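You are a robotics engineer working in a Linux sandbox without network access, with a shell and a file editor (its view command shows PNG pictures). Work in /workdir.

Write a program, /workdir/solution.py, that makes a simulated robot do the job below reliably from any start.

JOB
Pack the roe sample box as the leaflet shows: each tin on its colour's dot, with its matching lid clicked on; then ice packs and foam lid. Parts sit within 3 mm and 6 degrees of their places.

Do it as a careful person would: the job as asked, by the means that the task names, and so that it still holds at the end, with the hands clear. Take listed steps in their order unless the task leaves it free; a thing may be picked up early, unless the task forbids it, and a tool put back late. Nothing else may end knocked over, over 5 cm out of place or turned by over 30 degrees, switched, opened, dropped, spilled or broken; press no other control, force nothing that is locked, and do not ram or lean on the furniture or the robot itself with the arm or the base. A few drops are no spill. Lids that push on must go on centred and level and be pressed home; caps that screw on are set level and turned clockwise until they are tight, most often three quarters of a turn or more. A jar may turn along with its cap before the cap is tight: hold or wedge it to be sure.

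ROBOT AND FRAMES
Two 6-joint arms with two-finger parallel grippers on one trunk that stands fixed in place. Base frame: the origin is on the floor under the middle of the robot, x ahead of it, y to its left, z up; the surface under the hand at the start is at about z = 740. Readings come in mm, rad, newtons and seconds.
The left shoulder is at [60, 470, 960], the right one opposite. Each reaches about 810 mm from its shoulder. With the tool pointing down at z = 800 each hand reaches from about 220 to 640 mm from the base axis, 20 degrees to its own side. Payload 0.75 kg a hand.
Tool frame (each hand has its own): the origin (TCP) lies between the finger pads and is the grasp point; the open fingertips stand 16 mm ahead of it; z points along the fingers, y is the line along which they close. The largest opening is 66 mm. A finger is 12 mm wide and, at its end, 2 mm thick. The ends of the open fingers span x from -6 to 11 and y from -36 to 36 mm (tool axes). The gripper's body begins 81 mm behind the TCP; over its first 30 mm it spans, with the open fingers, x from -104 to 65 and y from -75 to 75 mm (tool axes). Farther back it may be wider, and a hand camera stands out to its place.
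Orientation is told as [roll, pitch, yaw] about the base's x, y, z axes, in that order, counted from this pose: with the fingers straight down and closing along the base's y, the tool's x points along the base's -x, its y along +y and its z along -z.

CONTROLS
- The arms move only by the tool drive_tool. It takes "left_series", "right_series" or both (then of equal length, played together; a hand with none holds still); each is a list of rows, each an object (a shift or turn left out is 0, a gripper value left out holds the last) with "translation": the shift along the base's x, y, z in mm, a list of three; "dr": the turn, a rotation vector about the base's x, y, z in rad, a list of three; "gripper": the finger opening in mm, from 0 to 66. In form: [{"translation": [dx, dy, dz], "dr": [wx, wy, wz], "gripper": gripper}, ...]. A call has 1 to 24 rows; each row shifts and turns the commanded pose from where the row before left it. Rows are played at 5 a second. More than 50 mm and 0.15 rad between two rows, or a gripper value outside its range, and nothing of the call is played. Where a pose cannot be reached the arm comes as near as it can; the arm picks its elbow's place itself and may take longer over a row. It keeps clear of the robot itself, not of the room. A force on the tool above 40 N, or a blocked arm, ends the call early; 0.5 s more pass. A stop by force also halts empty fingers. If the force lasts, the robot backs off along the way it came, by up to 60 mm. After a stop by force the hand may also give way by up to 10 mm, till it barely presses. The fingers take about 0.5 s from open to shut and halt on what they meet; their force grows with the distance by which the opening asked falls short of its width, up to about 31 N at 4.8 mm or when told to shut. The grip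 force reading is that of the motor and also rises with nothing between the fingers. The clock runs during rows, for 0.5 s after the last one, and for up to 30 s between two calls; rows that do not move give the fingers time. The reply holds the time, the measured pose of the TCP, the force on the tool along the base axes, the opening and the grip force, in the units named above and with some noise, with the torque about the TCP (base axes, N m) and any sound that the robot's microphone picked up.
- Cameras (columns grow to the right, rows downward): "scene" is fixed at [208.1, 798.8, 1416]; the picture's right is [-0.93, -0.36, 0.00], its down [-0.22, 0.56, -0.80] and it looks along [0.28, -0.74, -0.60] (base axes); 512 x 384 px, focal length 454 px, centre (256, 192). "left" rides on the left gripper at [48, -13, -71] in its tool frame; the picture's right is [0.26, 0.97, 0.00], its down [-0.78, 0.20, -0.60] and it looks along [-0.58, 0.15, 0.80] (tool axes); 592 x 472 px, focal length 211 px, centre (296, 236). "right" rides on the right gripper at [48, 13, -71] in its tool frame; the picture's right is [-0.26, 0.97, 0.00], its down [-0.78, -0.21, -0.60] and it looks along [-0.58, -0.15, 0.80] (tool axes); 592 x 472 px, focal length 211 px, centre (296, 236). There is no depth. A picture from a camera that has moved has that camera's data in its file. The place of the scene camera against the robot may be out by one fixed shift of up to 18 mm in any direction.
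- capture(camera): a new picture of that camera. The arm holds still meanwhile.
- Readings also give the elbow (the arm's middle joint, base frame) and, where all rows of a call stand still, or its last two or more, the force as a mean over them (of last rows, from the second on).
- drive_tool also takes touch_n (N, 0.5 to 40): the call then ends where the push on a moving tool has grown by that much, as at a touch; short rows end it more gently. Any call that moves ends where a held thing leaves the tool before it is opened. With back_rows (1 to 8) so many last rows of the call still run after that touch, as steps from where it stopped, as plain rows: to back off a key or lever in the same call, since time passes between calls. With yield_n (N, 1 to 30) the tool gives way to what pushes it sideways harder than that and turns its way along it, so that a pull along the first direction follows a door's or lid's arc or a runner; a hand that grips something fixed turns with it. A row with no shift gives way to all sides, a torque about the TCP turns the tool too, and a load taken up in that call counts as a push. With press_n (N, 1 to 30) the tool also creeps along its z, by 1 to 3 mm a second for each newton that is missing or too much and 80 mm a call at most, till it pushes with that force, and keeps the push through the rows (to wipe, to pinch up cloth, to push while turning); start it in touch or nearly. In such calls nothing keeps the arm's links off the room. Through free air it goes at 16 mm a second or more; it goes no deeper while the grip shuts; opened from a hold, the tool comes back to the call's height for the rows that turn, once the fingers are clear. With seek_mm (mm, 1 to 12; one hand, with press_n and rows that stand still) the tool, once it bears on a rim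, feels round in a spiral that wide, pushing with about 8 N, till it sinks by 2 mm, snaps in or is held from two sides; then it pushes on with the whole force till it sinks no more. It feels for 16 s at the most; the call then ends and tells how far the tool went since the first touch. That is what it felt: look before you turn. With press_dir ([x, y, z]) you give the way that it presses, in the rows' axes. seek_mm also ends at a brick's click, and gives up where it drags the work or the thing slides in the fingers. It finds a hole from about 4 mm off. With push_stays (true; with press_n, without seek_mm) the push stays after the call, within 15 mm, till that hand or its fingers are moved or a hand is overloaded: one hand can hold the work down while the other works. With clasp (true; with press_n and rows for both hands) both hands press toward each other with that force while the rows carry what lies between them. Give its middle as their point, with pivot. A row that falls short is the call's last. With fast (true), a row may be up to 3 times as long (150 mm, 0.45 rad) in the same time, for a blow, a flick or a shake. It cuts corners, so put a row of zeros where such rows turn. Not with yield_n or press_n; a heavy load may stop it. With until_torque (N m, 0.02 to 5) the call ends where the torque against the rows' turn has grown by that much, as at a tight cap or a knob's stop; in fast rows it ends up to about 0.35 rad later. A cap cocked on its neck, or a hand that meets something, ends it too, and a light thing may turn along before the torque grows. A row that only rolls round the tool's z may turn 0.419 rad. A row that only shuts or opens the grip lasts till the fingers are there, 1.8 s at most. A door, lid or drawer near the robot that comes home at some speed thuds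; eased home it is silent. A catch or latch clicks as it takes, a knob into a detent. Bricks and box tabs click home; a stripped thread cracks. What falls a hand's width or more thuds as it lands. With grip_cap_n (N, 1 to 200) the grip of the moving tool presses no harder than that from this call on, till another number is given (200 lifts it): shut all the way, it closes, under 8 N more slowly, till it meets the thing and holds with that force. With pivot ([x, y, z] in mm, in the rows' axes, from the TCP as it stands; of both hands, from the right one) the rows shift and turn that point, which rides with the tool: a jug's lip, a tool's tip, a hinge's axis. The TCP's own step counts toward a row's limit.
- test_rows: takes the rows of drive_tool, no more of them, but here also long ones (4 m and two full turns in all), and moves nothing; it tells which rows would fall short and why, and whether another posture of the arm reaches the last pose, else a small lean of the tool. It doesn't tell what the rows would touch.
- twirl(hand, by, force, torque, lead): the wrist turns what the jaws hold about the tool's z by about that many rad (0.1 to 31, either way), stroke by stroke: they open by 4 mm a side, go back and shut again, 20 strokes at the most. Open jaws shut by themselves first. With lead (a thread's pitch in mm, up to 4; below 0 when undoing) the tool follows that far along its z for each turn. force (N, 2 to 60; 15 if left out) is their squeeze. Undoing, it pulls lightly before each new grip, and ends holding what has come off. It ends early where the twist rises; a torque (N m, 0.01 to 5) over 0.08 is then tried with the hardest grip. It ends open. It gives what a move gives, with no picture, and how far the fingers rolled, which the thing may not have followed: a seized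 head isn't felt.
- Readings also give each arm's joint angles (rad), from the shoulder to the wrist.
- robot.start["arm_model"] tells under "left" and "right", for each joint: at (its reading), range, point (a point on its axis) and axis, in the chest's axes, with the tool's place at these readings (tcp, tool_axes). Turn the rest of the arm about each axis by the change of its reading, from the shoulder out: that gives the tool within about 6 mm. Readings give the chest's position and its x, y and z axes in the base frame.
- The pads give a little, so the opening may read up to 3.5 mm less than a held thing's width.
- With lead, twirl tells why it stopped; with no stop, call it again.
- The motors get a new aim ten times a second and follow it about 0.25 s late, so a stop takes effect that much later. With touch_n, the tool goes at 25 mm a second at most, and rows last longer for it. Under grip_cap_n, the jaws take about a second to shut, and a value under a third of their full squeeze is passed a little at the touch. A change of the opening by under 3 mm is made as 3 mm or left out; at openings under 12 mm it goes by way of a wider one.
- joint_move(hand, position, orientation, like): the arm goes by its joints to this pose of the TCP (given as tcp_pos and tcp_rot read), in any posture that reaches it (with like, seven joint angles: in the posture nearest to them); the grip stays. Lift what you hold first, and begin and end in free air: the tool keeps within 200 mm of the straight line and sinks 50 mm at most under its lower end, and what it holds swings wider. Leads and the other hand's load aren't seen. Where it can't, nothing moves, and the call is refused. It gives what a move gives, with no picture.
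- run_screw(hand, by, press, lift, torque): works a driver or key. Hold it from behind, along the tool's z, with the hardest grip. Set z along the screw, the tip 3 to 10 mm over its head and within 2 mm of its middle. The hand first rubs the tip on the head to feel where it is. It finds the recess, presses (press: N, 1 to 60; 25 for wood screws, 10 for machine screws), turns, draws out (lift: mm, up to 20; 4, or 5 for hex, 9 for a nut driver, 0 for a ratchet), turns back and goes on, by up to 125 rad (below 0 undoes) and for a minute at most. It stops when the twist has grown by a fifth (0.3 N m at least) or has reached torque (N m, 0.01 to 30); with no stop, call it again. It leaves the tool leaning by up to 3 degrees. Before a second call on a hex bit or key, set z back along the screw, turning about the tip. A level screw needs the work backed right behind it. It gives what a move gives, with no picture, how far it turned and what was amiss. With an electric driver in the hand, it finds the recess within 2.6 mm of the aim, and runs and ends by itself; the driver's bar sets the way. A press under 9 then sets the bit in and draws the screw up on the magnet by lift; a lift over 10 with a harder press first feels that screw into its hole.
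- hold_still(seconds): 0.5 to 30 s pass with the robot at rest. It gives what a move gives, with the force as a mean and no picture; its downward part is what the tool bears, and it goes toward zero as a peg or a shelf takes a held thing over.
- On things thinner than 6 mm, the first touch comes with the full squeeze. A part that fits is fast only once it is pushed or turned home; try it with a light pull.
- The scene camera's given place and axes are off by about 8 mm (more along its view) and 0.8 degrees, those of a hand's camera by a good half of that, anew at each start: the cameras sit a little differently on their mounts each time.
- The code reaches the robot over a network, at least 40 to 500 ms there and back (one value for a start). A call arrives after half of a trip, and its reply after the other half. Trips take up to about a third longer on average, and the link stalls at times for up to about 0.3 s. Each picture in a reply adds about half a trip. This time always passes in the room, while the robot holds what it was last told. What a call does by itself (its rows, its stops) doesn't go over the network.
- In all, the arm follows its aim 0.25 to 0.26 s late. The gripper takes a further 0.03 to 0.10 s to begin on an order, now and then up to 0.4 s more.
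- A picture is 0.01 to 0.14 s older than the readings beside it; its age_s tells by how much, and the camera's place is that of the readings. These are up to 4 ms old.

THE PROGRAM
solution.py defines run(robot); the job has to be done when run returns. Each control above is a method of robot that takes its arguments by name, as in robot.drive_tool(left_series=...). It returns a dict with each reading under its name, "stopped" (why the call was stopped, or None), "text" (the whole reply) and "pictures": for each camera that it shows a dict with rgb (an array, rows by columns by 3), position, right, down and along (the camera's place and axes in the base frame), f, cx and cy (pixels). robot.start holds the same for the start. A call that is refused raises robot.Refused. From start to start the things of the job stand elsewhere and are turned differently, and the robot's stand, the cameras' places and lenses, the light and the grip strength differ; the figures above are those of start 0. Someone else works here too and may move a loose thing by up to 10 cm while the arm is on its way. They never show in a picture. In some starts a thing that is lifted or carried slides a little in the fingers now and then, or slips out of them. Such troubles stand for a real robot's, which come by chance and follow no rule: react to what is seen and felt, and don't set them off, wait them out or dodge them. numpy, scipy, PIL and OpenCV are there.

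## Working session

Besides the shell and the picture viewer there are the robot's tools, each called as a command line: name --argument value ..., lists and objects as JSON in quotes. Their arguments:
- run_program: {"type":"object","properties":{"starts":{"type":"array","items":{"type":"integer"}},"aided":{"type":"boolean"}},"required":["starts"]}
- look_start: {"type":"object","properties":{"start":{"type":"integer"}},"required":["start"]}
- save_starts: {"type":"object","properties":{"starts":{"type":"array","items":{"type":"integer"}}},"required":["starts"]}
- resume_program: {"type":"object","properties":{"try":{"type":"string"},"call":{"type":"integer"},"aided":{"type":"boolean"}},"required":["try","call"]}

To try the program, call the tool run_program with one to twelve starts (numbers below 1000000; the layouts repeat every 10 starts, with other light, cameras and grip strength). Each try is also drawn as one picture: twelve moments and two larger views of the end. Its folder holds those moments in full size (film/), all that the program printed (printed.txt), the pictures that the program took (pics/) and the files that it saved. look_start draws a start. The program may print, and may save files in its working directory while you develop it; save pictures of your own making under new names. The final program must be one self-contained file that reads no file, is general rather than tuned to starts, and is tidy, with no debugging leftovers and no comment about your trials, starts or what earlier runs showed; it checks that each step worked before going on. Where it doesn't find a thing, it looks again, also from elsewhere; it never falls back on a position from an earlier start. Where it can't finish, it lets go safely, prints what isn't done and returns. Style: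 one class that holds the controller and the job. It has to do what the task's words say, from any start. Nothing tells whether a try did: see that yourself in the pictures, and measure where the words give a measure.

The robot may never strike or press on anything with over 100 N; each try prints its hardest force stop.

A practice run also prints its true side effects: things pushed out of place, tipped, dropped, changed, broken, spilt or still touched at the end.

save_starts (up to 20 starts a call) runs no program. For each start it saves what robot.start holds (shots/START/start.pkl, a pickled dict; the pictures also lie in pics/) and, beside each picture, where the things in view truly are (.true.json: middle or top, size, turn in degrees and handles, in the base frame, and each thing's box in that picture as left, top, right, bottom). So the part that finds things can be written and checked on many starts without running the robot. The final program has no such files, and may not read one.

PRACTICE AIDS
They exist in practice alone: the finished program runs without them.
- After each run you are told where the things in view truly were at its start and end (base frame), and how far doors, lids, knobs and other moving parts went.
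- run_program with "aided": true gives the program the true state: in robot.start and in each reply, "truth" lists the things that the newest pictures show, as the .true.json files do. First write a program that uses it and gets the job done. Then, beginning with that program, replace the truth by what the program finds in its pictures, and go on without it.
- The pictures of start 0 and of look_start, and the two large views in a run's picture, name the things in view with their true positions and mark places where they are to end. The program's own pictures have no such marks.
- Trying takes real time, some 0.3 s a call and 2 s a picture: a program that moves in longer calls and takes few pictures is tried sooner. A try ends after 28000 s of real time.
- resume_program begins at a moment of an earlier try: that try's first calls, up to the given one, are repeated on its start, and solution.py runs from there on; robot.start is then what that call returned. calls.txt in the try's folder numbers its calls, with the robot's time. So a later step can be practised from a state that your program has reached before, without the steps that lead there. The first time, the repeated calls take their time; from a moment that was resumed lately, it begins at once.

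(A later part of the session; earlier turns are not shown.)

```bash
cd /workdir && cat src/b_see.py
```

```text
    # ------------------------------------------------------------------ the arms' geometry

    def links(self, hand, joints):
        """Origin and axes of each link, from the trunk to the tool."""
        point, axes = self.shoulder[hand], np.eye(3)
        frames = [(point, axes)]
        for k, (axis, angle) in enumerate(zip("zyyxyx", joints - np.array([0, 0, np.pi / 2, 0, 0, 0]))):
            if k == 2:
                point = point + axes @ UPPER_ARM
            elif k == 3:
                point = point + FOREARM * axes[:, 0]
            axes = axes @ turn(axis, angle)
            frames.append((point, axes))
        return frames

    def forward(self, hand, joints):
        point, axes = self.links(hand, joints)[-1]
        return pose(point + HAND_LENGTH * axes[:, 0], axes @ FLANGE)

    def joints_for(self, hand, tool):
        """Joint angles, elbow up, for one tool pose or a stack of them."""
        wrist = tool[..., :3, 3] - HAND_LENGTH * tool[..., :3, 2] - self.shoulder[hand]
        upper, kink = np.linalg.norm(UPPER_ARM), np.arctan2(UPPER_ARM[0], UPPER_ARM[2])
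        waist = np.arctan2(wrist[..., 1], wrist[..., 0])
        bend = np.arccos(np.clip(((wrist ** 2).sum(-1) - upper ** 2 - FOREARM ** 2) / (2 * upper * FOREARM), -1, 1))
        lift = (np.arctan2(np.hypot(wrist[..., 0], wrist[..., 1]), wrist[..., 2])
                - np.arctan2(FOREARM * np.sin(bend), upper + FOREARM * np.cos(bend)))
        forearm = Rotation.from_euler("ZY", np.stack([waist, lift + bend - np.pi / 2], -1)).as_matrix()
        m = np.swapaxes(forearm, -1, -2) @ tool[..., :3, :3] @ FLANGE.T
        return np.stack([waist, lift - kink, bend + kink, np.arctan2(m[..., 1, 0], -m[..., 2, 0]),
                         np.arccos(np.clip(m[..., 0, 0], -1, 1)), np.arctan2(m[..., 0, 1], m[..., 0, 2])], -1)

    # ------------------------------------------------------------------ calibration
    # One Kalman filter holds, for each arm, small errors of its links and joints and a local
    # remainder, and also a shift of the box. They explain how the truth differs from the readings.

    def start_calibration(self):
        links = np.tile([3.0, 3.0, 3.0, 0.008, 0.008, 0.008], 7)
        joints = np.outer([0.02, 0.02, 0.025, 0.04, 0.04, 0.04], [1.0, 0.15, 0.15]).ravel()
        self.remainder = np.array([0.7, 0.7, 0.7, 0.002, 0.002, 0.002])
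        arm = np.r_[links, joints, self.remainder]
        self.part = {hand: slice(k * len(arm), (k + 1) * len(arm)) for k, hand in enumerate(HANDS)}
        self.spread = np.diag(np.r_[arm, arm, 40.0, 40.0, 0.2] ** 2)
        self.errors = np.zeros(len(self.spread))
        self.last_sight = {}

    def sensitivity(self, hand, read, point):
        """How each error of the arm shifts and turns what rides on the tool, at a point."""
        joints = self.joints_for(hand, read)
        frames = self.links(hand, joints)

        def free(origin, axes):
            return np.block([[axes, np.cross(axes.T, point - origin).T], [np.zeros((3, 3)), axes]])

        columns = [free(*frame) for frame in frames]
        for frame, axis, angle in zip(frames[1:], (5, 4, 4, 3, 4, 3), joints):
            columns.append(np.outer(free(*frame)[:, axis], [1, np.sin(angle), np.cos(angle)]))
        return np.hstack(columns + [free(read[:3, 3], np.eye(3))])

    def true_pose(self, hand, read):
        return nudge(read, self.sensitivity(hand, read, read[:3, 3]) @ self.errors[self.part[hand]])

    def read_pose(self, hand, true):
        read = true
        for _ in range(4):
            read = nudge(read, between(self.true_pose(hand, read), true))
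        return read

    def tool(self, hand):
        return self.true_pose(hand, self.read[hand])

    def box_pose(self):
        return nudge(self.box_found, np.r_[self.errors[-3:-1], 0, 0, 0, self.errors[-1]])

    def aim_view(self, view):
        """Give a picture its camera's true pose. The local remainder fades as the hand moves on."""
        if view.hand in self.last_sight:
            step = between(self.last_sight[view.hand], view.read)
            keep = np.exp(-(np.linalg.norm(step[:3]) + 200 * np.linalg.norm(step[3:])) / 150)
            local = np.arange(self.part[view.hand].stop - 6, self.part[view.hand].stop)
            self.errors[local] *= keep
            self.spread[local] *= keep
            self.spread[:, local] *= keep
            self.spread[local, local] += (1 - keep ** 2) * self.remainder ** 2
        self.last_sight[view.hand] = view.read
        view.camera = self.true_pose(view.hand, view.read) @ self.mount[view.hand]

    def sight(self, view, kind, guess, reaches, start=None, hidden=None):
        """Fit the box, or a thing that stands level, allowing for the doubt about the camera's pose."""
        effect = np.zeros((6, len(self.errors)))
        effect[:, self.part[view.hand]] = -self.sensitivity(view.hand, view.read, guess[:3, 3])
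        if kind in ("box", "contents"):
            effect[[0, 1, 5], [-3, -2, -1]] = 1
            own = np.array([0.1, 0.1, 0.1, 0.0007, 0.0007, 0.0007]) * (1 if kind == "box" else 7)
        else:
            own = np.array([30, 30, 1.5 if kind == "tin" else 0.6, 0.006, 0.006, 0.3])
        prior = effect @ self.spread @ effect.T + np.diag(own ** 2)
        fit = self.fit(view, kind, guess, prior, reaches, start, hidden)
        fit.effect = effect
        return fit

    def learn(self, view, fit):
        """Take a good fit into the calibration; gives the thing's pose under the new one."""
        seen = inverse(view.camera) @ fit.pose
        gain = self.spread @ fit.effect.T @ np.linalg.inv(fit.prior)
        self.errors += gain @ fit.step
        self.spread -= gain @ (fit.prior - fit.spread) @ gain.T
        view.camera = self.true_pose(view.hand, view.read) @ self.mount[view.hand]
        return view.camera @ seen

    # ------------------------------------------------------------------ pictures

    def make_view(self, hand, picture):
        given = self.camera_pose(picture)
        self.read[hand] = given @ inverse(self.given_mount[hand])
        return Record(hand=hand, rgb=picture["rgb"].astype(np.float32) * self.balance[hand], read=self.read[hand],
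                      opening=self.opening[hand], f=picture["f"], camera=given, backdrop=None,
                      centre=np.array([picture["cx"], picture["cy"]]) - 0.5)

    @staticmethod
    def camera_pose(picture):
        axes = np.array([picture["right"], picture["down"], picture["along"]]).T
        return pose(picture["position"], Rotation.from_matrix(axes).as_matrix())

    @staticmethod
    def project(view, points):
        seen = carry(inverse(view.camera), points)
        return seen[..., :2] / np.maximum(seen[..., 2:], 1.0) * view.f + view.centre

    @staticmethod
    def sample(image, pixels, outside=0):
        pixels = np.clip(pixels, -9, 9999).astype(np.float32).reshape(len(pixels), -1, 2)
        return cv2.remap(image, pixels, None, cv2.INTER_LINEAR, borderMode=cv2.BORDER_CONSTANT, borderValue=outside)

    def from_above(self, view, mask, height, outside=0):
        """A mask of the picture, laid on the grid at a height."""
        return self.sample(mask.astype(np.float32), self.project(view, self.grid + [0, 0, height]), outside)

    @staticmethod
    def colours(view):
        """Masks of the table, of blue plastic and of white foam."""
        red, green, blue = cv2.split(cv2.GaussianBlur(view.rgb, (0, 0), 0.7) + 4)
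        blues = (blue > 1.27 * green) & (blue > 1.5 * red)
        table = (red < 0.8 * green) & (blue > 0.82 * green) & ~blues
        level = (cv2.blur(green * table, (121, 121)) + 1) / (cv2.blur(table.astype(np.float32), (121, 121)) + 0.011)
        pale = (np.minimum(red, blue) > 0.82 * green) & (green > 0.82 * red) & (green > 1.1 * level)
        return table & (green > 0.42 * level), blues, pale

    @staticmethod
    def soften(mask):
        return cv2.GaussianBlur(255 * mask.astype(np.float32), (0, 0), 0.8)

    def colour_of(self, view, kind, place, hidden):
        """The colour of a tin's roe, of a lid or of a dot; None if it is hidden or glares. Orange turns yellow where red is clipped."""
        height, radius = (0, 10) if kind == "dot" else (SIZE[kind][2], 16)
        points = np.vstack([ring(0, 0, height, share * radius, 24)[:, :3] for share in (0.3, 0.6, 0.8, 1.0)])
        pixels = self.project(view, carry(place, points))
        shown = self.sample(hidden, pixels, 1)[:, 0] == 0
        if shown.sum() < 20:
            return None
        red, green, blue = np.percentile(self.sample(view.rgb, pixels[shown])[:, 0], 30, axis=0) + 4
        if red - blue < 0.29 * red:
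            return "black" if red < 130 else None
        limit = 0.42 if kind == "tin" else 0.76 if red > 249 * self.balance[view.hand][0] else 0.64
        return "orange" if green - blue < limit * (red - blue) else "yellow"

    def cover_up(self, view, solids=(), margin=3):
        """Mask of what the fingers and some solids, given as (kind, pose), hide in a picture."""
        mask = np.zeros(view.rgb.shape[:2], np.uint8)
        tool = view.camera @ inverse(self.mount[view.hand])
        for side in (-1, 1):
            top, tip, end, inner = self.project(view, carry(tool, self.finger(side, view.opening)))
            far = [a + 2000 * (b - a) / np.linalg.norm(b - a) for a, b in ((end, inner), (tip, top))]
            cv2.fillPoly(mask, [np.array([tip, end] + far).round().astype(np.int32)], 1)
        for kind, place in solids:
            a, b, height = SIZE[kind]
            foot = ring(0, 0, 0, a, 24)[:, :3] if kind in ROUND else corners(a, b, 0)
            seen = carry(inverse(view.camera) @ place, np.vstack([foot, foot + [0, 0, height]]))
            front, behind = seen[seen[:, 2] >= 5], seen[seen[:, 2] < 5]
            if len(front):
                share = (front[:, None, 2:] - 5) / (front[:, None, 2:] - behind[None, :, 2:])
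                cuts = (front[:, None] + share * (behind[None] - front[:, None])).reshape(-1, 3)
                seen = np.vstack([front, cuts])
                pixels = seen[:, :2] / seen[:, 2:] * view.f + view.centre
                cv2.fillConvexPoly(mask, cv2.convexHull(pixels.round().astype(np.int32)), 1)
        return cv2.dilate(mask, np.ones((2 * margin + 1,) * 2, np.uint8))

    # ------------------------------------------------------------------ outlines and their fit

    @staticmethod
    def finger(side, opening):
        """Four points on a finger's outline: outer edge, both ends of the tip, inner edge."""
        points = np.array([[13.3, 18.6, -24.0], [4.8, 2.46, 16.0], [-4.8, 0.07, 15.75], [-22.5, 4.87, -34.0]])
        return (points + [0, opening / 2, 0]) * [1, side, 1]

    def outline(self, kind, eye, fine):
        """The edges of a thing that show from a point, in its own frame: its contour, or its sharpest ones."""
        if kind == "fingers":
            edges = []
            for side in (-1, 1):
                top, tip, end, inner = self.finger(side, WIDE)
                edges += [line(top, tip, 20, 3, way=side), line(tip - [0, 2.32 * side, 0], end, 8, 2, way=side),
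                          line(end, inner, 20, 3, way=side)]
            return np.vstack(edges)
        if kind == "contents":
            tops = {tuple(step.seat[:2, 3]): step for step in self.steps if step.done and step.kind in ROUND}
            return np.vstack([ring(*carry(step.seat, [0, 0, SIZE[step.kind][2]]), MARK[step.kind], thin=step.kind == "lid")
                              for step in tops.values()])
        if kind.endswith(" top"):
            edges = self.outline(kind[:-4], eye, fine)
            return edges[edges[:, 2] > SIZE[kind[:-4]][2] - 12.5]
        a, b, height = SIZE[kind]
        if kind in ROUND:
            return self.round_outline(kind, eye, fine)
        if kind in PACKS:
            return self.block_outline(a, b, 0, height, eye, 2, (30, 14, 12))
        if kind == "cover":
            return self.block_outline(a, b, 10, height, eye, 22, (60, 32))
        return self.box_outline(eye)

    @staticmethod
    def round_outline(kind, eye, fine):
        radius, _, height = SIZE[kind]
        top, foot = ring(0, 0, height, radius - 0.3, 72), ring(0, 0, 1.5 if kind == "tin" else 0.3, radius - 0.2, 72)
        facing = (top[:, :2] * (eye[:2] - top[:, :2])).sum(1) > 0
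        above = eye[2] > height / 2
        near, far = (top, foot) if above else (foot, top)
        edges = [far[facing]]
        if 0 < eye[2] < height:
            edges.append(near[facing])
        else:
            if fine:
                edges.append(ring(0, 0, height * above, (MARK if above else UNDERSIDE)[kind], 72, kind == "lid" and above))
            if kind == "lid" or not fine:
                edges.append(near[~facing])
        away = np.hypot(*eye[:2])
        if kind == "tin" and abs(eye[2] - height / 2) < 0.45 * away:
            edges += [ring(0, 0, level, radius, 72)[top[:, :2] @ eye[:2] > 0.4 * radius * away] for level in LABEL]
        for side in (-1, 1) if away > 1.3 * radius else ():
            x, y, _ = (radius - 0.2) * turn("z", np.arctan2(eye[1], eye[0]) + side * np.arccos(radius / away))[:, 0]
            edges.append(line((x, y, 0), (x, y, height), int(height / 4), 2, side))
        return np.vstack(edges)

    @staticmethod
    def block_outline(a, b, low, high, eye, inset, counts):
        """The contour of a block with rounded edges: that of a smaller block, moved outward as the eye sees it."""
        middle, half = np.array([0, 0, (high + low) / 2]), np.array([a, b, (high - low) / 2]) - BLOCK_ROUNDING
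        edges = []
        for sides in product((-1, 0, 1), repeat=3):
            along = np.equal(sides, 0)
            if along.sum() == 1 and along.argmax() < len(counts) and (sides * (eye - middle) > half).sum() == 1:
                outward = np.cross(along * 1.0, eye - middle - sides * half)
                way = np.sign(outward @ (sides * half))
                point = middle + sides * half + BLOCK_ROUNDING * way * outward / np.linalg.norm(outward)
                edges.append(line(point - along * half, point + along * half, counts[along.argmax()], inset, way))
        return np.vstack(edges or [np.zeros((0, 7))])

    def box_outline(self, eye):
        a, b, height = SIZE["box"]

        def through(edges, level):
            share = (level - edges[:, 2:3]) / (eye[2] - edges[:, 2:3])
            return edges[:, :2] + share * (eye[:2] - edges[:, :2])

        inside = []
        for x, y in POCKETS:
            dot = ring(x, y, BOX_FLOOR + 0.7, DOT_RADIUS, 36)
            inside.append(dot[np.hypot(*(through(dot, BOX_DECK) - [x, y]).T) < POCKET_RADIUS - 2])
            inside.append(ring(x, y, BOX_DECK, POCKET_RADIUS))
        for x in SLOTS:
            rim = corners(*SLOT_SIZE, BOX_DECK) + [x, 0, 0]
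            inside += [line(rim[k - 1], rim[k], 6 if k % 2 else 24, 3) for k in range(4)]
        inside = np.vstack(inside)
        inside = inside[(abs(through(inside, height)) < [a - BOX_WALL - 2, b - BOX_WALL - 2]).all(1)]
        edges = [inside]
        for axes, half, other in [(turn("z", k * np.pi / 2), *((b, a) if k % 2 else (a, b))) for k in range(4)]:
            for outward, middle in ((1, half - BOX_ROUNDING), (-1, half - BOX_WALL + BOX_ROUNDING)):
                across, above = outward * (eye @ axes[:, 0] - middle), eye[2] - height + BOX_ROUNDING
                if across < -5:
                    slant = BOX_ROUNDING / np.hypot(across, above)
                    x, z = middle + outward * above * slant, height - BOX_ROUNDING - across * slant
                    edges.append(line(axes @ (x, -other, z), axes @ (x, other, z), int(other / (3 if outward > 0 else 6)), 28))
        return np.vstack(edges)

    def find_edges(self, image, pixels, normals, thin, reach):
        """Offset and strength of the best edge across each point. In a mask, only edges that rise outward."""
        offsets = np.arange(-reach - 2, reach + 2.01, 0.5)
        profile = self.sample(image, pixels[:, None] + offsets[:, None] * normals[:, None])
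        slope = profile[:, 4:-2] - profile[:, 2:-4]
        if slope.ndim == 3:
            grey = profile.sum(2) / 2
            sides = grey[:, 3:-3] - np.array([grey[:, :-6], grey[:, 6:]])
            stroke = np.sqrt(np.maximum(sides[0] * sides[1], 0))
            slope = np.where(thin[:, None], stroke, np.linalg.norm(slope, axis=2))
        offsets, inner = offsets[4:-4], slope[:, 1:-1]
        peaks = (inner >= slope[:, :-2]) & (inner > slope[:, 2:])
        best = np.argmax(np.sqrt(np.maximum(inner, 0)) * peaks * np.exp(-0.5 * (offsets / reach) ** 2), 1)
        rows = np.arange(len(pixels))
        before, peak, after = (slope[rows, best + k] for k in range(3))
        shift = np.clip(0.5 * (before - after) / np.minimum(before - 2 * peak + after, -1e-6), -1, 1)
        return offsets[best] + 0.5 * shift, peak * peaks[rows, best]

    def fit(self, view, kind, guess, prior, reaches, start=None, hidden=None):
        """Fit a thing's outline to a picture's edges, from coarse to fine.

        The search begins at start, or at the guess; prior is the covariance of the step from the guess.
        Wide searches go by a mask that is low on the thing: by an ice pack's blue, or by view.backdrop if there is one.
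        """
        hidden = self.cover_up(view) if hidden is None else hidden
        backdrop = self.soften(~self.colours(view)[1]) if kind.startswith("pack") else view.backdrop
        weight = np.linalg.inv(prior)
        step = between(guess, guess if start is None else start)
        result = Record(prior=prior, spread=prior, share=0.0, count=0, shown=0.0)
        for reach in reaches:
            place = nudge(guess, step)
            coarse = backdrop is not None and reach > 2
            edges = self.outline(kind, carry(inverse(place), view.camera[:3, 3]), not coarse)
            points = carry(place, edges[:, :3])
            pixels = self.project(view, points)
            along = self.project(view, points + 0.1 * edges[:, 3:6] @ place[:3, :3].T) - pixels
            normals = np.c_[-along[:, 1], along[:, 0]] / (np.linalg.norm(along, axis=1, keepdims=True) + 1e-9)
            shown = ((pixels > reach + 2) & (pixels < np.array(hidden.shape[::-1]) - reach - 3)).all(1)
            shown &= (self.sample(hidden, pixels, 1)[:, 0] == 0) & (carry(inverse(view.camera), points)[:, 2] > 15)
            if shown.sum() < 12:
                result.share, result.count = 0.0, 0
                break
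            points, pixels, normals = points[shown], pixels[shown], normals[shown]
            offsets, strength = self.find_edges(backdrop if coarse else view.rgb, pixels, normals, edges[shown, 6], reach)
            strong = strength > 8
            slopes = np.stack([((self.project(view, points + move) - pixels) * normals).sum(1) / size
                               for move, size in [(0.01 * e, 0.01) for e in np.eye(3)]
                               + [(1e-4 * np.cross(e, points - place[:3, 3]), 1e-4) for e in np.eye(3)]], 1)
            change, noise = np.zeros(6), max(0.6, 0.35 * reach)
            for scale in (reach, reach / 2, reach / 4, reach / 4, reach / 6, reach / 6):
                trust = strong / (1 + ((offsets - slopes @ change) / max(scale, 0.4)) ** 2) ** 2 / noise ** 2
                spread = np.linalg.inv(slopes.T * trust @ slopes + weight)
                change = spread @ (slopes.T * trust @ offsets - weight @ step)
            step = step + change
            good = strong & (abs(offsets - slopes @ change) < 0.6)
            result.spread, result.share, result.count, result.shown = spread, good.mean(), good.sum(), shown.mean()
        result.step, result.pose, result.surprise = step, nudge(guess, step), np.sqrt(step @ weight @ step)
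        return result

    # ------------------------------------------------------------------ finding things

    def calibrate_camera(self, hand, views):
        """White balance, by what is brightest and least green, and the camera's true place, by the open fingers' outline."""
        pixels = np.vstack([view.rgb[::4, ::4].reshape(-1, 3) for view in views])
        pixels = pixels[pixels.max(1) < 250]
        whiteness = pixels.min(1) - 4 * abs(pixels @ [0.5, -1, 0.5])
        white = np.median(pixels[whiteness > np.percentile(whiteness, 97)], 0)
        gain = (white.mean() / white).astype(np.float32)
        self.balance[hand] = self.balance[hand] * gain
        for view in views:
            view.rgb = view.rgb * gain
        stack = np.stack([view.rgb for view in views])
        bright = np.sort(stack.max(3), 0)[-2]
        blend = Record(**{**vars(views[0]), "camera": self.given_mount[hand], "rgb": stack.mean(0),
                          "backdrop": cv2.GaussianBlur(4 * np.clip(bright, 60, 100), (0, 0), 1.0)})
        prior = play_about(np.eye(4), blend.camera[:3, 3], [8.0] * 3 + [0.006] * 3)
        fit = self.fit(blend, "fingers", np.eye(4), prior, (45, 30, 15, 8, 4, 2, 2), hidden=0 * bright.astype(np.uint8))
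        self.mount[hand] = inverse(fit.pose) @ self.given_mount[hand]
        return fit.share > 0.6

    def disc(self, inner, outer):
        steps = np.arange(-int(outer / CELL) - 1, int(outer / CELL) + 2) * CELL
        radius = np.hypot(*np.meshgrid(steps, steps))
        kernel = ((radius >= inner) & (radius <= outer)).astype(np.float32)
        return kernel / kernel.sum()

    def spot_box(self, view):
        """The box's rough pose by its six dots, and how clearly they show (0 to 6)."""
        high, low = view.rgb.max(2) + 4, view.rgb.min(2) + 4
        pale = (low > 0.72 * high) & (low > 0.4 * np.percentile(low, 98))
        shown = self.cover_up(view) == 0
        dotted = ~pale & shown & (view.rgb[..., 0] > 0.7 * view.rgb[..., 1])
        dots = (cv2.filter2D(self.from_above(view, dotted, TABLE + BOX_FLOOR), -1, self.disc(0, 13))
                * cv2.filter2D(self.from_above(view, pale, TABLE + BOX_FLOOR), -1, self.disc(21, 38)) ** 2)
        dots = cv2.GaussianBlur(dots, (0, 0), 1.0)
        best = (0.0, np.eye(4))
        for angle in np.radians(np.arange(-135, -44, 2)):
            shifts = (np.array(POCKETS) @ turn("z", angle)[:2, :2].T / CELL).round().astype(int)
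            score = sum(np.roll(dots, tuple(-shift), (0, 1)) for shift in shifts)
            cell = np.unravel_index(score.argmax(), score.shape)
            if score[cell] > best[0]:
                best = (score[cell], pose(self.grid[cell] + [0, 0, TABLE], turn("z", angle)))
        return best

    def sight_box(self, view, start=None):
        """Calibrate the arm by the box and by the tins in it. Gives whether enough of them showed."""
        hand = self.carried(view)
        marks, seen = [("box", hand + self.packed())], False
        if any(step.done and step.kind in ROUND for step in self.steps):
            marks.insert(0, ("contents", hand + [solid for solid in self.packed() if solid[0] not in ROUND]))
        for kind, solids in marks:
            hidden = self.cover_up(view, solids)
            fits = [self.sight(view, kind, self.box_pose(), reaches, start, hidden)
                    for reaches in ((10, 7, 4, 3, 2, 1.5), (4, 2, 1.5))]
            fit = max(fits, key=lambda one: one.count)
            if fit.count >= (20 if self.steps else 50) and fit.share > 0.5 and fit.surprise < 8:
                self.learn(view, fit)
                seen = True
        return seen

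    def loosen_box(self):
        """The box has some play between its stops: a touch may have shifted it."""
        self.spread[-3:, -3:] += np.diag([2.0, 2.0, 0.012]) ** 2
```

```bash
cd /workdir && cat src/b_things.py src/c_move.py
```

```text
    def prepare(self, view):
        """Sort a picture's pixels: by colour, and by what the hand and the box hide."""
        view.masks = self.colours(view)
        view.hidden = self.cover_up(view, self.carried(view))
        view.boxed = self.cover_up(view, self.carried(view) + [("box", self.box_pose())])

    def sight_standing(self, view, kind, guess, search):
        """Fit a thing that stands on the table, within so many mm of a guess."""
        table, blue, pale = view.masks
        view.backdrop = self.soften(~pale if kind == "cover" else table | blue | (view.boxed > 0))
        span = np.clip(search / self.range_to(view, guess) * view.f / 100, 4, 24)
        rough = self.sight(view, kind, guess, (round(span), round(span * 0.7), 3), hidden=view.boxed).pose
        view.backdrop = None
        eye, middle = carry(inverse(self.box_pose()), [view.camera[:3, 3], guess[:3, 3]])[:, :2]
        before_box = (np.minimum(abs(middle), eye * np.sign(middle)) > SIZE["box"][:2]).any()
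        hidden = view.hidden if before_box else view.boxed
        fit = max((self.sight(view, kind, guess, reaches, start, hidden)
                   for start, reaches in ((rough, (2, 1.5)), (rough, (5, 3, 2, 1.5)), (guess, (4, 2, 1.5)))),
                  key=lambda one: one.count * (one.surprise < 6))
        fit.kind, fit.colour = kind, self.colour_of(view, kind, fit.pose, hidden) if kind in ROUND else None
        least = 0.2 if kind == "cover" else 0.4
        fit.sound = fit.share > (0.5 if kind == "tin" else 0.62) and fit.shown > least and fit.surprise < 6
        return fit

    def sight_thing(self, view, kind, guess, search=6.0):
        """The same, but what is taken for a tin may turn out to be a lid that stands farther off."""
        fits = [self.sight_standing(view, kind, guess, search)]
        if kind == "tin":
            ray = carry(fits[0].pose, [0, 0, SIZE["tin"][2]]) - view.camera[:3, 3]
            shift = ray * (SIZE["lid"][2] - SIZE["tin"][2]) / ray[2]
            fits.append(self.sight_standing(view, "lid", upright(pose(shift) @ fits[0].pose, TABLE), search))
        return max(fits, key=lambda one: one.sound * one.share)

    def below(self, view, slant):
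        """The cells of the grid that a camera sees steeply."""
        eye = view.camera[:3, 3]
        return np.linalg.norm(self.grid[..., :2] - eye[:2], axis=2) < slant * (eye[2] - TABLE)

    def spot_table(self, views):
        """The part of the grid that is surely table: what most steep views agree on, and all between."""
        ayes, votes = np.zeros((2, *self.bare.shape))
        for view in views:
            shown = self.below(view, 0.9) & (self.from_above(view, view.boxed == 0, TABLE) > 0.5)
            ayes += shown & (self.from_above(view, view.masks[0], TABLE) > 0.5)
            votes += shown
        agreed = ((ayes >= 2) & (ayes > 0.7 * votes)).astype(np.uint8)
        agreed = cv2.morphologyEx(agreed, cv2.MORPH_OPEN, np.ones((9, 9))) | self.footprint("box", self.box_pose(), 40)
        labels = cv2.connectedComponents(agreed)[1]
        largest = labels == 1 + np.bincount(labels.ravel())[1:].argmax()
        return cv2.fillConvexPoly(0 * agreed, cv2.convexHull(cv2.findNonZero(largest.astype(np.uint8))), 1) > 0

    def spot_things(self, view):
        """The tins, lids and ice packs that stand on the table in a picture."""
        table, blue, _ = view.masks
        shown = view.boxed == 0
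        steep = self.below(view, 1.6)
        solid, guesses = ~table & ~blue & shown, []
        for kind in ROUND:
            radius, _, height = SIZE[kind]
            foot = np.minimum(*(self.from_above(view, solid | ~shown, TABLE + z, 1) for z in (height / 2, height)))
            around = np.maximum(*(self.from_above(view, ~solid & shown, TABLE + z) for z in (0, height)))
            filled = cv2.filter2D(foot, -1, self.disc(0, radius - 1))
            score = filled + cv2.filter2D(around, -1, self.disc(radius + 1, radius + 7))
            top = cv2.filter2D(self.from_above(view, solid, TABLE + height), -1, self.disc(0, radius))
            score *= (filled > 0.8) & (top > 0.7) & steep
            for cell in np.argwhere((score > 1.3) & (score == cv2.dilate(score, np.ones((17, 17))))):
                guesses.append((kind, pose(self.grid[tuple(cell)] + [0, 0, TABLE])))
        foot = (self.from_above(view, blue & shown, TABLE + SIZE["pack"][2])
                * self.from_above(view, blue | ~shown, TABLE + 10, 1) > 0.5) & steep
        count, labels = cv2.connectedComponents(cv2.morphologyEx(foot.astype(np.uint8), cv2.MORPH_CLOSE, np.ones((3, 3))))
        for label in range(1, count):
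            middle, sides, angle = cv2.minAreaRect(self.grid[labels == label][:, :2].astype(np.float32))
            if 95 < max(sides) < 150 and 10 < min(sides) < 45:
                guesses.append(("pack", pose([*middle, TABLE], turn("z", np.radians(angle + 90 * (sides[1] > sides[0]))))))
        found = []
        for fit in sorted((self.sight_thing(view, *guess) for guess in guesses), key=lambda one: -one.share):
            whole = fit.kind == "pack" or fit.shown > 0.6 and (fit.colour or fit.kind == "lid")
            if fit.sound and whole and all(distance(fit.pose, other.pose) > 28 for other in found):
                found.append(fit)
        return found

    def take_stock(self, view):
        """Bring the list of things on the table up to date with a picture."""
        self.prepare(view)
        table, _, pale = (mask & (view.boxed == 0) for mask in view.masks)
        self.bare |= self.from_above(view, table, TABLE) > 0.5
        self.pale |= self.from_above(view, pale, TABLE + SIZE["cover"][2]) > 0.5
        for thing in self.things:
            middle = ring(0, 0, SIZE[thing.kind][2] / 2, 8, 12)[:, :3]
            if (self.sample(table.astype(np.float32), self.project(view, carry(thing.pose, middle))) > 0.5).all():
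                thing.doubt += 1 / self.range_to(view, thing.pose) ** 2
        for fit in self.spot_things(view):
            self.enter(view, fit)
        self.things = [thing for thing in self.things if thing.doubt < 0.3 * thing.weight]

    def enter(self, view, fit):
        """Add a sighting to the list. Records that stand on the same spot are one thing."""
        same = [thing for thing in self.things if thing.kind != "cover"
                and distance(thing.pose, fit.pose) < (42 if (thing.kind in ROUND) == (fit.kind in ROUND) else 28)]
        if not same:
            same = [Record(votes=Counter(), weight=0.0, doubt=0.0)]
            self.things += same
        thing, *others = sorted(same, key=lambda one: -one.weight)
        for other in others:
            thing.votes += other.votes
            self.forget(other)
        self.note(thing, view, fit)

    def stand(self, thing, place):
        """List a thing that has come to stand on the table."""
        self.bare &= ~self.footprint(thing.kind, upright(place, TABLE))
        self.things.append(Record(kind=thing.kind, colour=thing.colour, pose=upright(place, TABLE), weight=0.05, doubt=0.0,
                                  votes=Counter({(thing.kind, thing.colour): 0.1})))

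    def forget(self, thing):
        self.things = [other for other in self.things if other is not thing]

    @staticmethod
    def range_to(view, place):
        return np.linalg.norm(view.camera[:3, 3] - place[:3, 3]) / 100

    def note(self, thing, view, fit):
        """Take a sighting into a thing's record: a near one counts for more, and so does a late one."""
        weight = 2 * fit.share ** 4 * (fit.shown / self.range_to(view, fit.pose)) ** 2
        first = all(kind != fit.kind for kind, _ in thing.votes)
        thing.votes[fit.kind, fit.colour] += weight if fit.colour or fit.kind not in ROUND else weight / 100
        thing.kind, thing.colour = thing.votes.most_common(1)[0][0]
        if thing.kind == fit.kind and (weight > 0.6 * thing.weight or first):
            thing.pose, thing.weight = upright(fit.pose, TABLE), min(weight, 0.1)
        thing.doubt = 0.0

    def sight_held(self, view):
        """Measure how the held thing sits in the fingers, where it may have slid. Gives whether it was found.

        A long thing's outline hardly tells of a shift along its length, and its weight doesn't pull that way.
        """
        held, tool = self.held, view.camera @ inverse(self.mount[view.hand])
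        guess, best = tool @ held.pose, Record(share=0.0, count=0)
        along = 1.5 if held.kind in ROUND else 0.15
        for slide, reaches in ((1, (4, 2, 1.5)), (2, (10, 6, 4, 2, 1.5)), (4, (24, 16, 8, 4, 2, 1.5))):
            prior = play_about(guess, tool[:3, 3], [along * slide, 0.6, 1.5 * slide, 0.012, 0.04 * slide, 0.012])
            fit = self.fit(view, held.kind, guess, prior, reaches)
            if fit.count > 1.2 * best.count and fit.share > best.share + 0.15:
                best = fit
        if best.share > 0.5:
            held.pose = inverse(tool) @ best.pose
        return best.share > 0.5

    def sight_seated(self, view, step):
        """Measure where a thing has come to rest in the box, by its top. Gives its pose in the box, or None."""
        guess = self.box_pose() @ step.seat
        prior = np.diag(np.square([3, 3, 4, 0.08, 0.08, 0.001 if step.kind in ROUND else 0.03]))
        searches, least = ((3, 2, 1.5), (8, 4, 2, 1.5)), 0.6
        if step.kind == "cover":
            searches, least = searches + ((30, 16, 8, 4, 2, 1.5),), 0.88
        fits = [self.fit(view, step.kind + " top", guess, prior, reaches, raised(guess, height))
                for height in (0, step.gate / 2, step.gate) for reaches in searches]
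        fit = max(fits, key=lambda one: one.count)
        return inverse(self.box_pose()) @ fit.pose if fit.share > least and fit.count > 24 else None

    def packed(self):
        """What is in the box, as a list of solids."""
        return [(step.kind, self.box_pose() @ step.found) for step in self.steps if step.found is not None]

    def known(self, without=None):
        """What is in the box and on the table, as a list of solids."""
        return self.packed() + [(thing.kind, thing.pose) for thing in self.things if thing is not without]

    def carried(self, view):
        """What the hand holds in a picture, as a list of solids."""
        if self.held is None or self.held.hand != view.hand:
            return []
        return [(self.held.kind, view.camera @ inverse(self.mount[view.hand]) @ self.held.pose)]

    def spot_cover(self, views):
        """Find the foam lid as a pale oblong on the table, and the leaflet as what else is pale behind the box."""
        pale = self.pale & ~self.bare
        signs = pale - 1.5 * self.bare.astype(np.float32)
        steps = np.arange(-84, 85) * CELL
        best = (0.0, None)
        for angle in np.radians(np.arange(0, 180, 3)):
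            along, across = abs(np.tensordot(turn("z", -angle)[:2, :2], np.meshgrid(steps, steps, indexing="ij"), 1))
            outside = np.maximum(along - SIZE["cover"][0], across - SIZE["cover"][1])
            inner, border = (outside < -4).astype(np.float32), ((outside > 4) & (outside < 20)).astype(np.float32)
            score = cv2.filter2D(signs, -1, inner / inner.sum() - 0.5 * border / border.sum(), borderType=cv2.BORDER_CONSTANT)
            cell = np.unravel_index(score.argmax(), score.shape)
            if score[cell] > best[0]:
                best = (score[cell], pose(self.grid[cell] + [0, 0, TABLE], turn("z", angle)))
        self.things = [thing for thing in self.things if thing.kind != "cover"]
        if best[0] > 0.8:
            cover = Record(kind="cover", colour=None, pose=best[1], votes=Counter(), weight=0.01, doubt=0.0)
            self.things.append(cover)
            pale &= ~self.footprint("cover", cover.pose, 40)
            for view in views:
                fit = self.sight_thing(view, "cover", best[1], 15)
                if fit.sound and fit.shown > 0.6:
                    self.note(cover, view, fit)
        pale &= self.grid[..., 0] > self.box_pose()[0, 3] + SIZE["box"][1] + 30
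        sheet = cv2.morphologyEx(pale.astype(np.uint8), cv2.MORPH_CLOSE, np.ones((9, 9)))
        sheet = cv2.morphologyEx(sheet, cv2.MORPH_OPEN, np.ones((25, 25)))
        self.leaflet = np.minimum(LEAFLET_SLOPE * CELL * cv2.distanceTransform(sheet, cv2.DIST_L2, 3), LEAFLET_HEIGHT)

    def footprint(self, kind, place, margin=0.0):
        """The cells of the grid under a thing."""
        along, across = np.moveaxis(abs((self.grid - place[:3, 3]) @ place[:3, :2]), -1, 0)
        a, b, _ = SIZE[kind]
        return np.hypot(along, across) < a + margin if kind in ROUND else (along < a + margin) & (across < b + margin)

    # ------------------------------------------------------------------ moving

    def keep_readings(self, reply):
        self.reply = reply
        self.snaps += "snap" in reply["text"]
        for hand in HANDS:
            turned = Rotation.from_euler("xyz", reply[hand + "_tcp_rot"]).as_matrix()
            self.read[hand] = pose(reply[hand + "_tcp_pos"], turned) @ TOOL_DOWN
            self.opening[hand] = reply[hand + "_opening"]

    def play(self, hand, rows, **options):
        """Play rows, in as many calls as they need. Gives the reason for a stop, or None."""
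        for first in range(0, len(rows), 24):
            self.keep_readings(self.robot.drive_tool(**{hand + "_series": rows[first:first + 24]}, **options))
            if self.reply["stopped"]:
                self.slack[hand] = np.zeros(6)
                break
        if self.slipped():
            raise RuntimeError("it slipped out of the fingers")
        return self.reply["stopped"]

    def slipped(self):
        return self.held is not None and self.opening[self.held.hand] < GRASP[self.held.kind][1] - 6

    def follow(self, hand, path, rest=0, **options):
        """Lead the tool through true poses, taking up the slack of each joint that turns back."""
        before, taken = self.read[hand], self.slack[hand]
        joints, rows = self.joints_for(hand, before), []
        for goal in path:
            ahead = self.joints_for(hand, self.read_pose(hand, goal))
            self.slack[hand] = np.clip(self.slack[hand] + 3 * (ahead - joints), -SLACK, SLACK)
            aim = self.forward(hand, ahead + self.slack[hand] - taken)
            step = between(before, aim)
            count = int(max(np.linalg.norm(step[:3]) / 45, np.linalg.norm(step[3:]) / 0.14)) + 1
            rows += [{"translation": (step[:3] / count).tolist(), "dr": (step[3:] / count).tolist()}] * count
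            joints, before = ahead, aim
        return self.play(hand, rows + [{}] * rest, **options)

    def straight(self, start, end, stride):
        step = between(start, end)
        count = int(max(np.linalg.norm(step[:3]), 300 * np.linalg.norm(step[3:])) / stride) + 1
        return [nudge(start, step * k / count) for k in range(1, count + 1)]

    def swing(self, hand, start, end, stride=35):
        """A path round the shoulder's axis, on which the wrist doesn't wind up."""
        def polar(tool):
            x, y, _ = tool[:3, 3] - self.shoulder[hand]
            bearing = np.arctan2(y, x)
            twist = wrap(np.arctan2(-tool[0, 1], tool[1, 1]) - bearing)
            rest = Rotation.from_matrix(turn("z", -bearing - twist) @ tool[:3, :3] @ TOOL_DOWN[:3, :3]).as_rotvec()
            return np.r_[np.hypot(x, y), tool[2, 3], bearing, twist, rest]

        first, last = polar(start), polar(end)
        scale = np.r_[1, 1, max(first[0], last[0]), [280] * 4]
        path = []
        for radius, z, bearing, twist, *rest in np.linspace(first, last, int(np.linalg.norm((last - first) * scale) / stride) + 2)[1:]:
            x, y, _ = self.shoulder[hand] + radius * turn("z", bearing)[:, 0]
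            path.append(pose([x, y, z], turn("z", bearing + twist) @ Rotation.from_rotvec(rest).as_matrix()) @ TOOL_DOWN)
        return path

    def detour(self, hand, path):
        """The path, bent up and toward the robot if it comes near the leaflet."""
        points, solids = self.gripper_points(self.opening[hand]), [PLINTH]
        if self.held and self.held.hand == hand:
            points = np.vstack([points, carry(self.held.pose, self.rim(self.held.kind))])
        bulge = abs(np.sin(np.linspace(0, np.pi, len(path) + 1)))[1:] ** 0.7
        paths = [np.array([pose([-back * b, 0, back * b / 2]) @ tool for b, tool in zip(bulge, path)]) for back in (0, 40, 80)]

        def risk(tools):
            gaps = self.clearance(np.vstack([carry(tool, points) for tool in tools]), solids).reshape(len(tools), -1).min(1)
            return (np.maximum(20 - gaps, 0) ** 2).sum() + 400 * np.isinf(self.strain(hand, tools)).sum()

        return list(min(paths, key=risk))

    def glide(self, hand, goal, stride=12, **options):
        return self.follow(hand, self.straight(self.tool(hand), goal, stride), **options)

    def lower(self, hand, goal):
        """Bring the fingers over a pose and then down to it, by the readings. Gives whether they got there."""
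        for _ in range(12):
            miss = between(self.tool(hand), goal)[:3]
            aside = np.hypot(*miss[:2])
            if aside < 2.8 and miss[2] > -1.5:
                return True
            down = 0 if aside > 4 else np.clip(miss[2], -10, 0)
            if self.push(hand) > 16 or self.creep(hand, [*miss[:2], down]):
                break
        return False

    def push(self, hand):
        """How hard the tool bears down, the joints' friction included."""
        return self.reply[hand + "_wrist_force"][2]

    def grip(self, hand, opening, **options):
        self.play(hand, [{"gripper": float(opening)}, {}], **options)

    def capture(self, hand):
        return self.make_view(hand, self.robot.capture(camera=hand)["pictures"][hand])

    def look(self, hand):
        view = self.capture(hand)
        self.aim_view(view)
        return view

    def creep(self, hand, shift, **options):
        """A short straight step. It has no turn in it, for the wrist follows small turns badly."""
        read = self.read[hand]
        change = self.joints_for(hand, pose(shift) @ read) - self.joints_for(hand, read)
        self.slack[hand] = np.clip(self.slack[hand] + change, -SLACK, SLACK)
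        count = int(np.linalg.norm(shift) / 6) + 1
        return self.play(hand, [{"translation": (np.array(shift) / count).tolist()}] * count, **options)

    def bearing(self, hand, point):
        return np.arctan2(*(point[:2] - self.shoulder[hand][:2])[::-1])

    @staticmethod
    def fingertip(tool):
        """The point with which the closed fingertips bear on something level."""
        return carry(tool, [0 if abs(tool[2, 0]) < 0.1 else -np.copysign(4.8, tool[2, 0]), 0, TIP])

    def lowest(self, tool):
        """Height of the lowest point of the fingers and of what they hold."""
        points = np.array([[0.0, 0.0, TIP]])
        if self.held:
            a, b, height = SIZE[self.held.kind]
            points = np.vstack([points] + [carry(self.held.pose, corners(a, b, z)) for z in (0, height)])
        return carry(tool, points)[:, 2].min()

    def travel(self, hand, goal):
        """Go up, across and down to a pose, with the other arm out of the way."""
        for other in set(HANDS) - {hand} - self.parked:
            self.park(other)
        self.parked.discard(hand)
        self.cross(hand, goal)

    def cross(self, hand, goal):
        start = self.tool(hand)
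        level = CLEAR + (SIZE["cover"][2] if any(kind == "cover" for kind, _ in self.packed()) else 0)
        first, last = (raised(tool, max(level - self.lowest(tool), 0)) for tool in (start, goal))
        if np.linalg.norm(between(start, goal) * [1, 1, 0, 100, 100, 100]) < 15:
            first = last = start if start[2, 3] > goal[2, 3] else goal
        rise = self.straight(start, first, 20)
        stop = self.follow(hand, rise + rise[-1:] + self.detour(hand, self.swing(hand, first, last)), rest=1)
        if not stop and last[2, 3] > goal[2, 3] + 1:
            stop = self.glide(hand, goal, rest=1)
        if stop:
            raise RuntimeError(f"the {hand} arm was stopped: {stop}")

    def park(self, hand):
        self.cross(hand, pointing([*(self.shoulder[hand][:2] + [290, 0]), TABLE + 240], 0, 0))
        self.parked.add(hand)

    def push_direction(self, hand):
        """The way to shift the aim so that the soft arm pushes straight down, in mm for each newton."""
        tip = carry(self.read[hand], [0, 0, TIP])
        frames = self.links(hand, self.joints_for(hand, self.read[hand]))[1:]
        levers = np.array([np.cross(axes[:, k], tip - origin) for (origin, axes), k in zip(frames, (2, 1, 1, 0, 1, 0))])
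        return -levers.T @ (levers[:, 2] / STIFFNESS) / 1000
```

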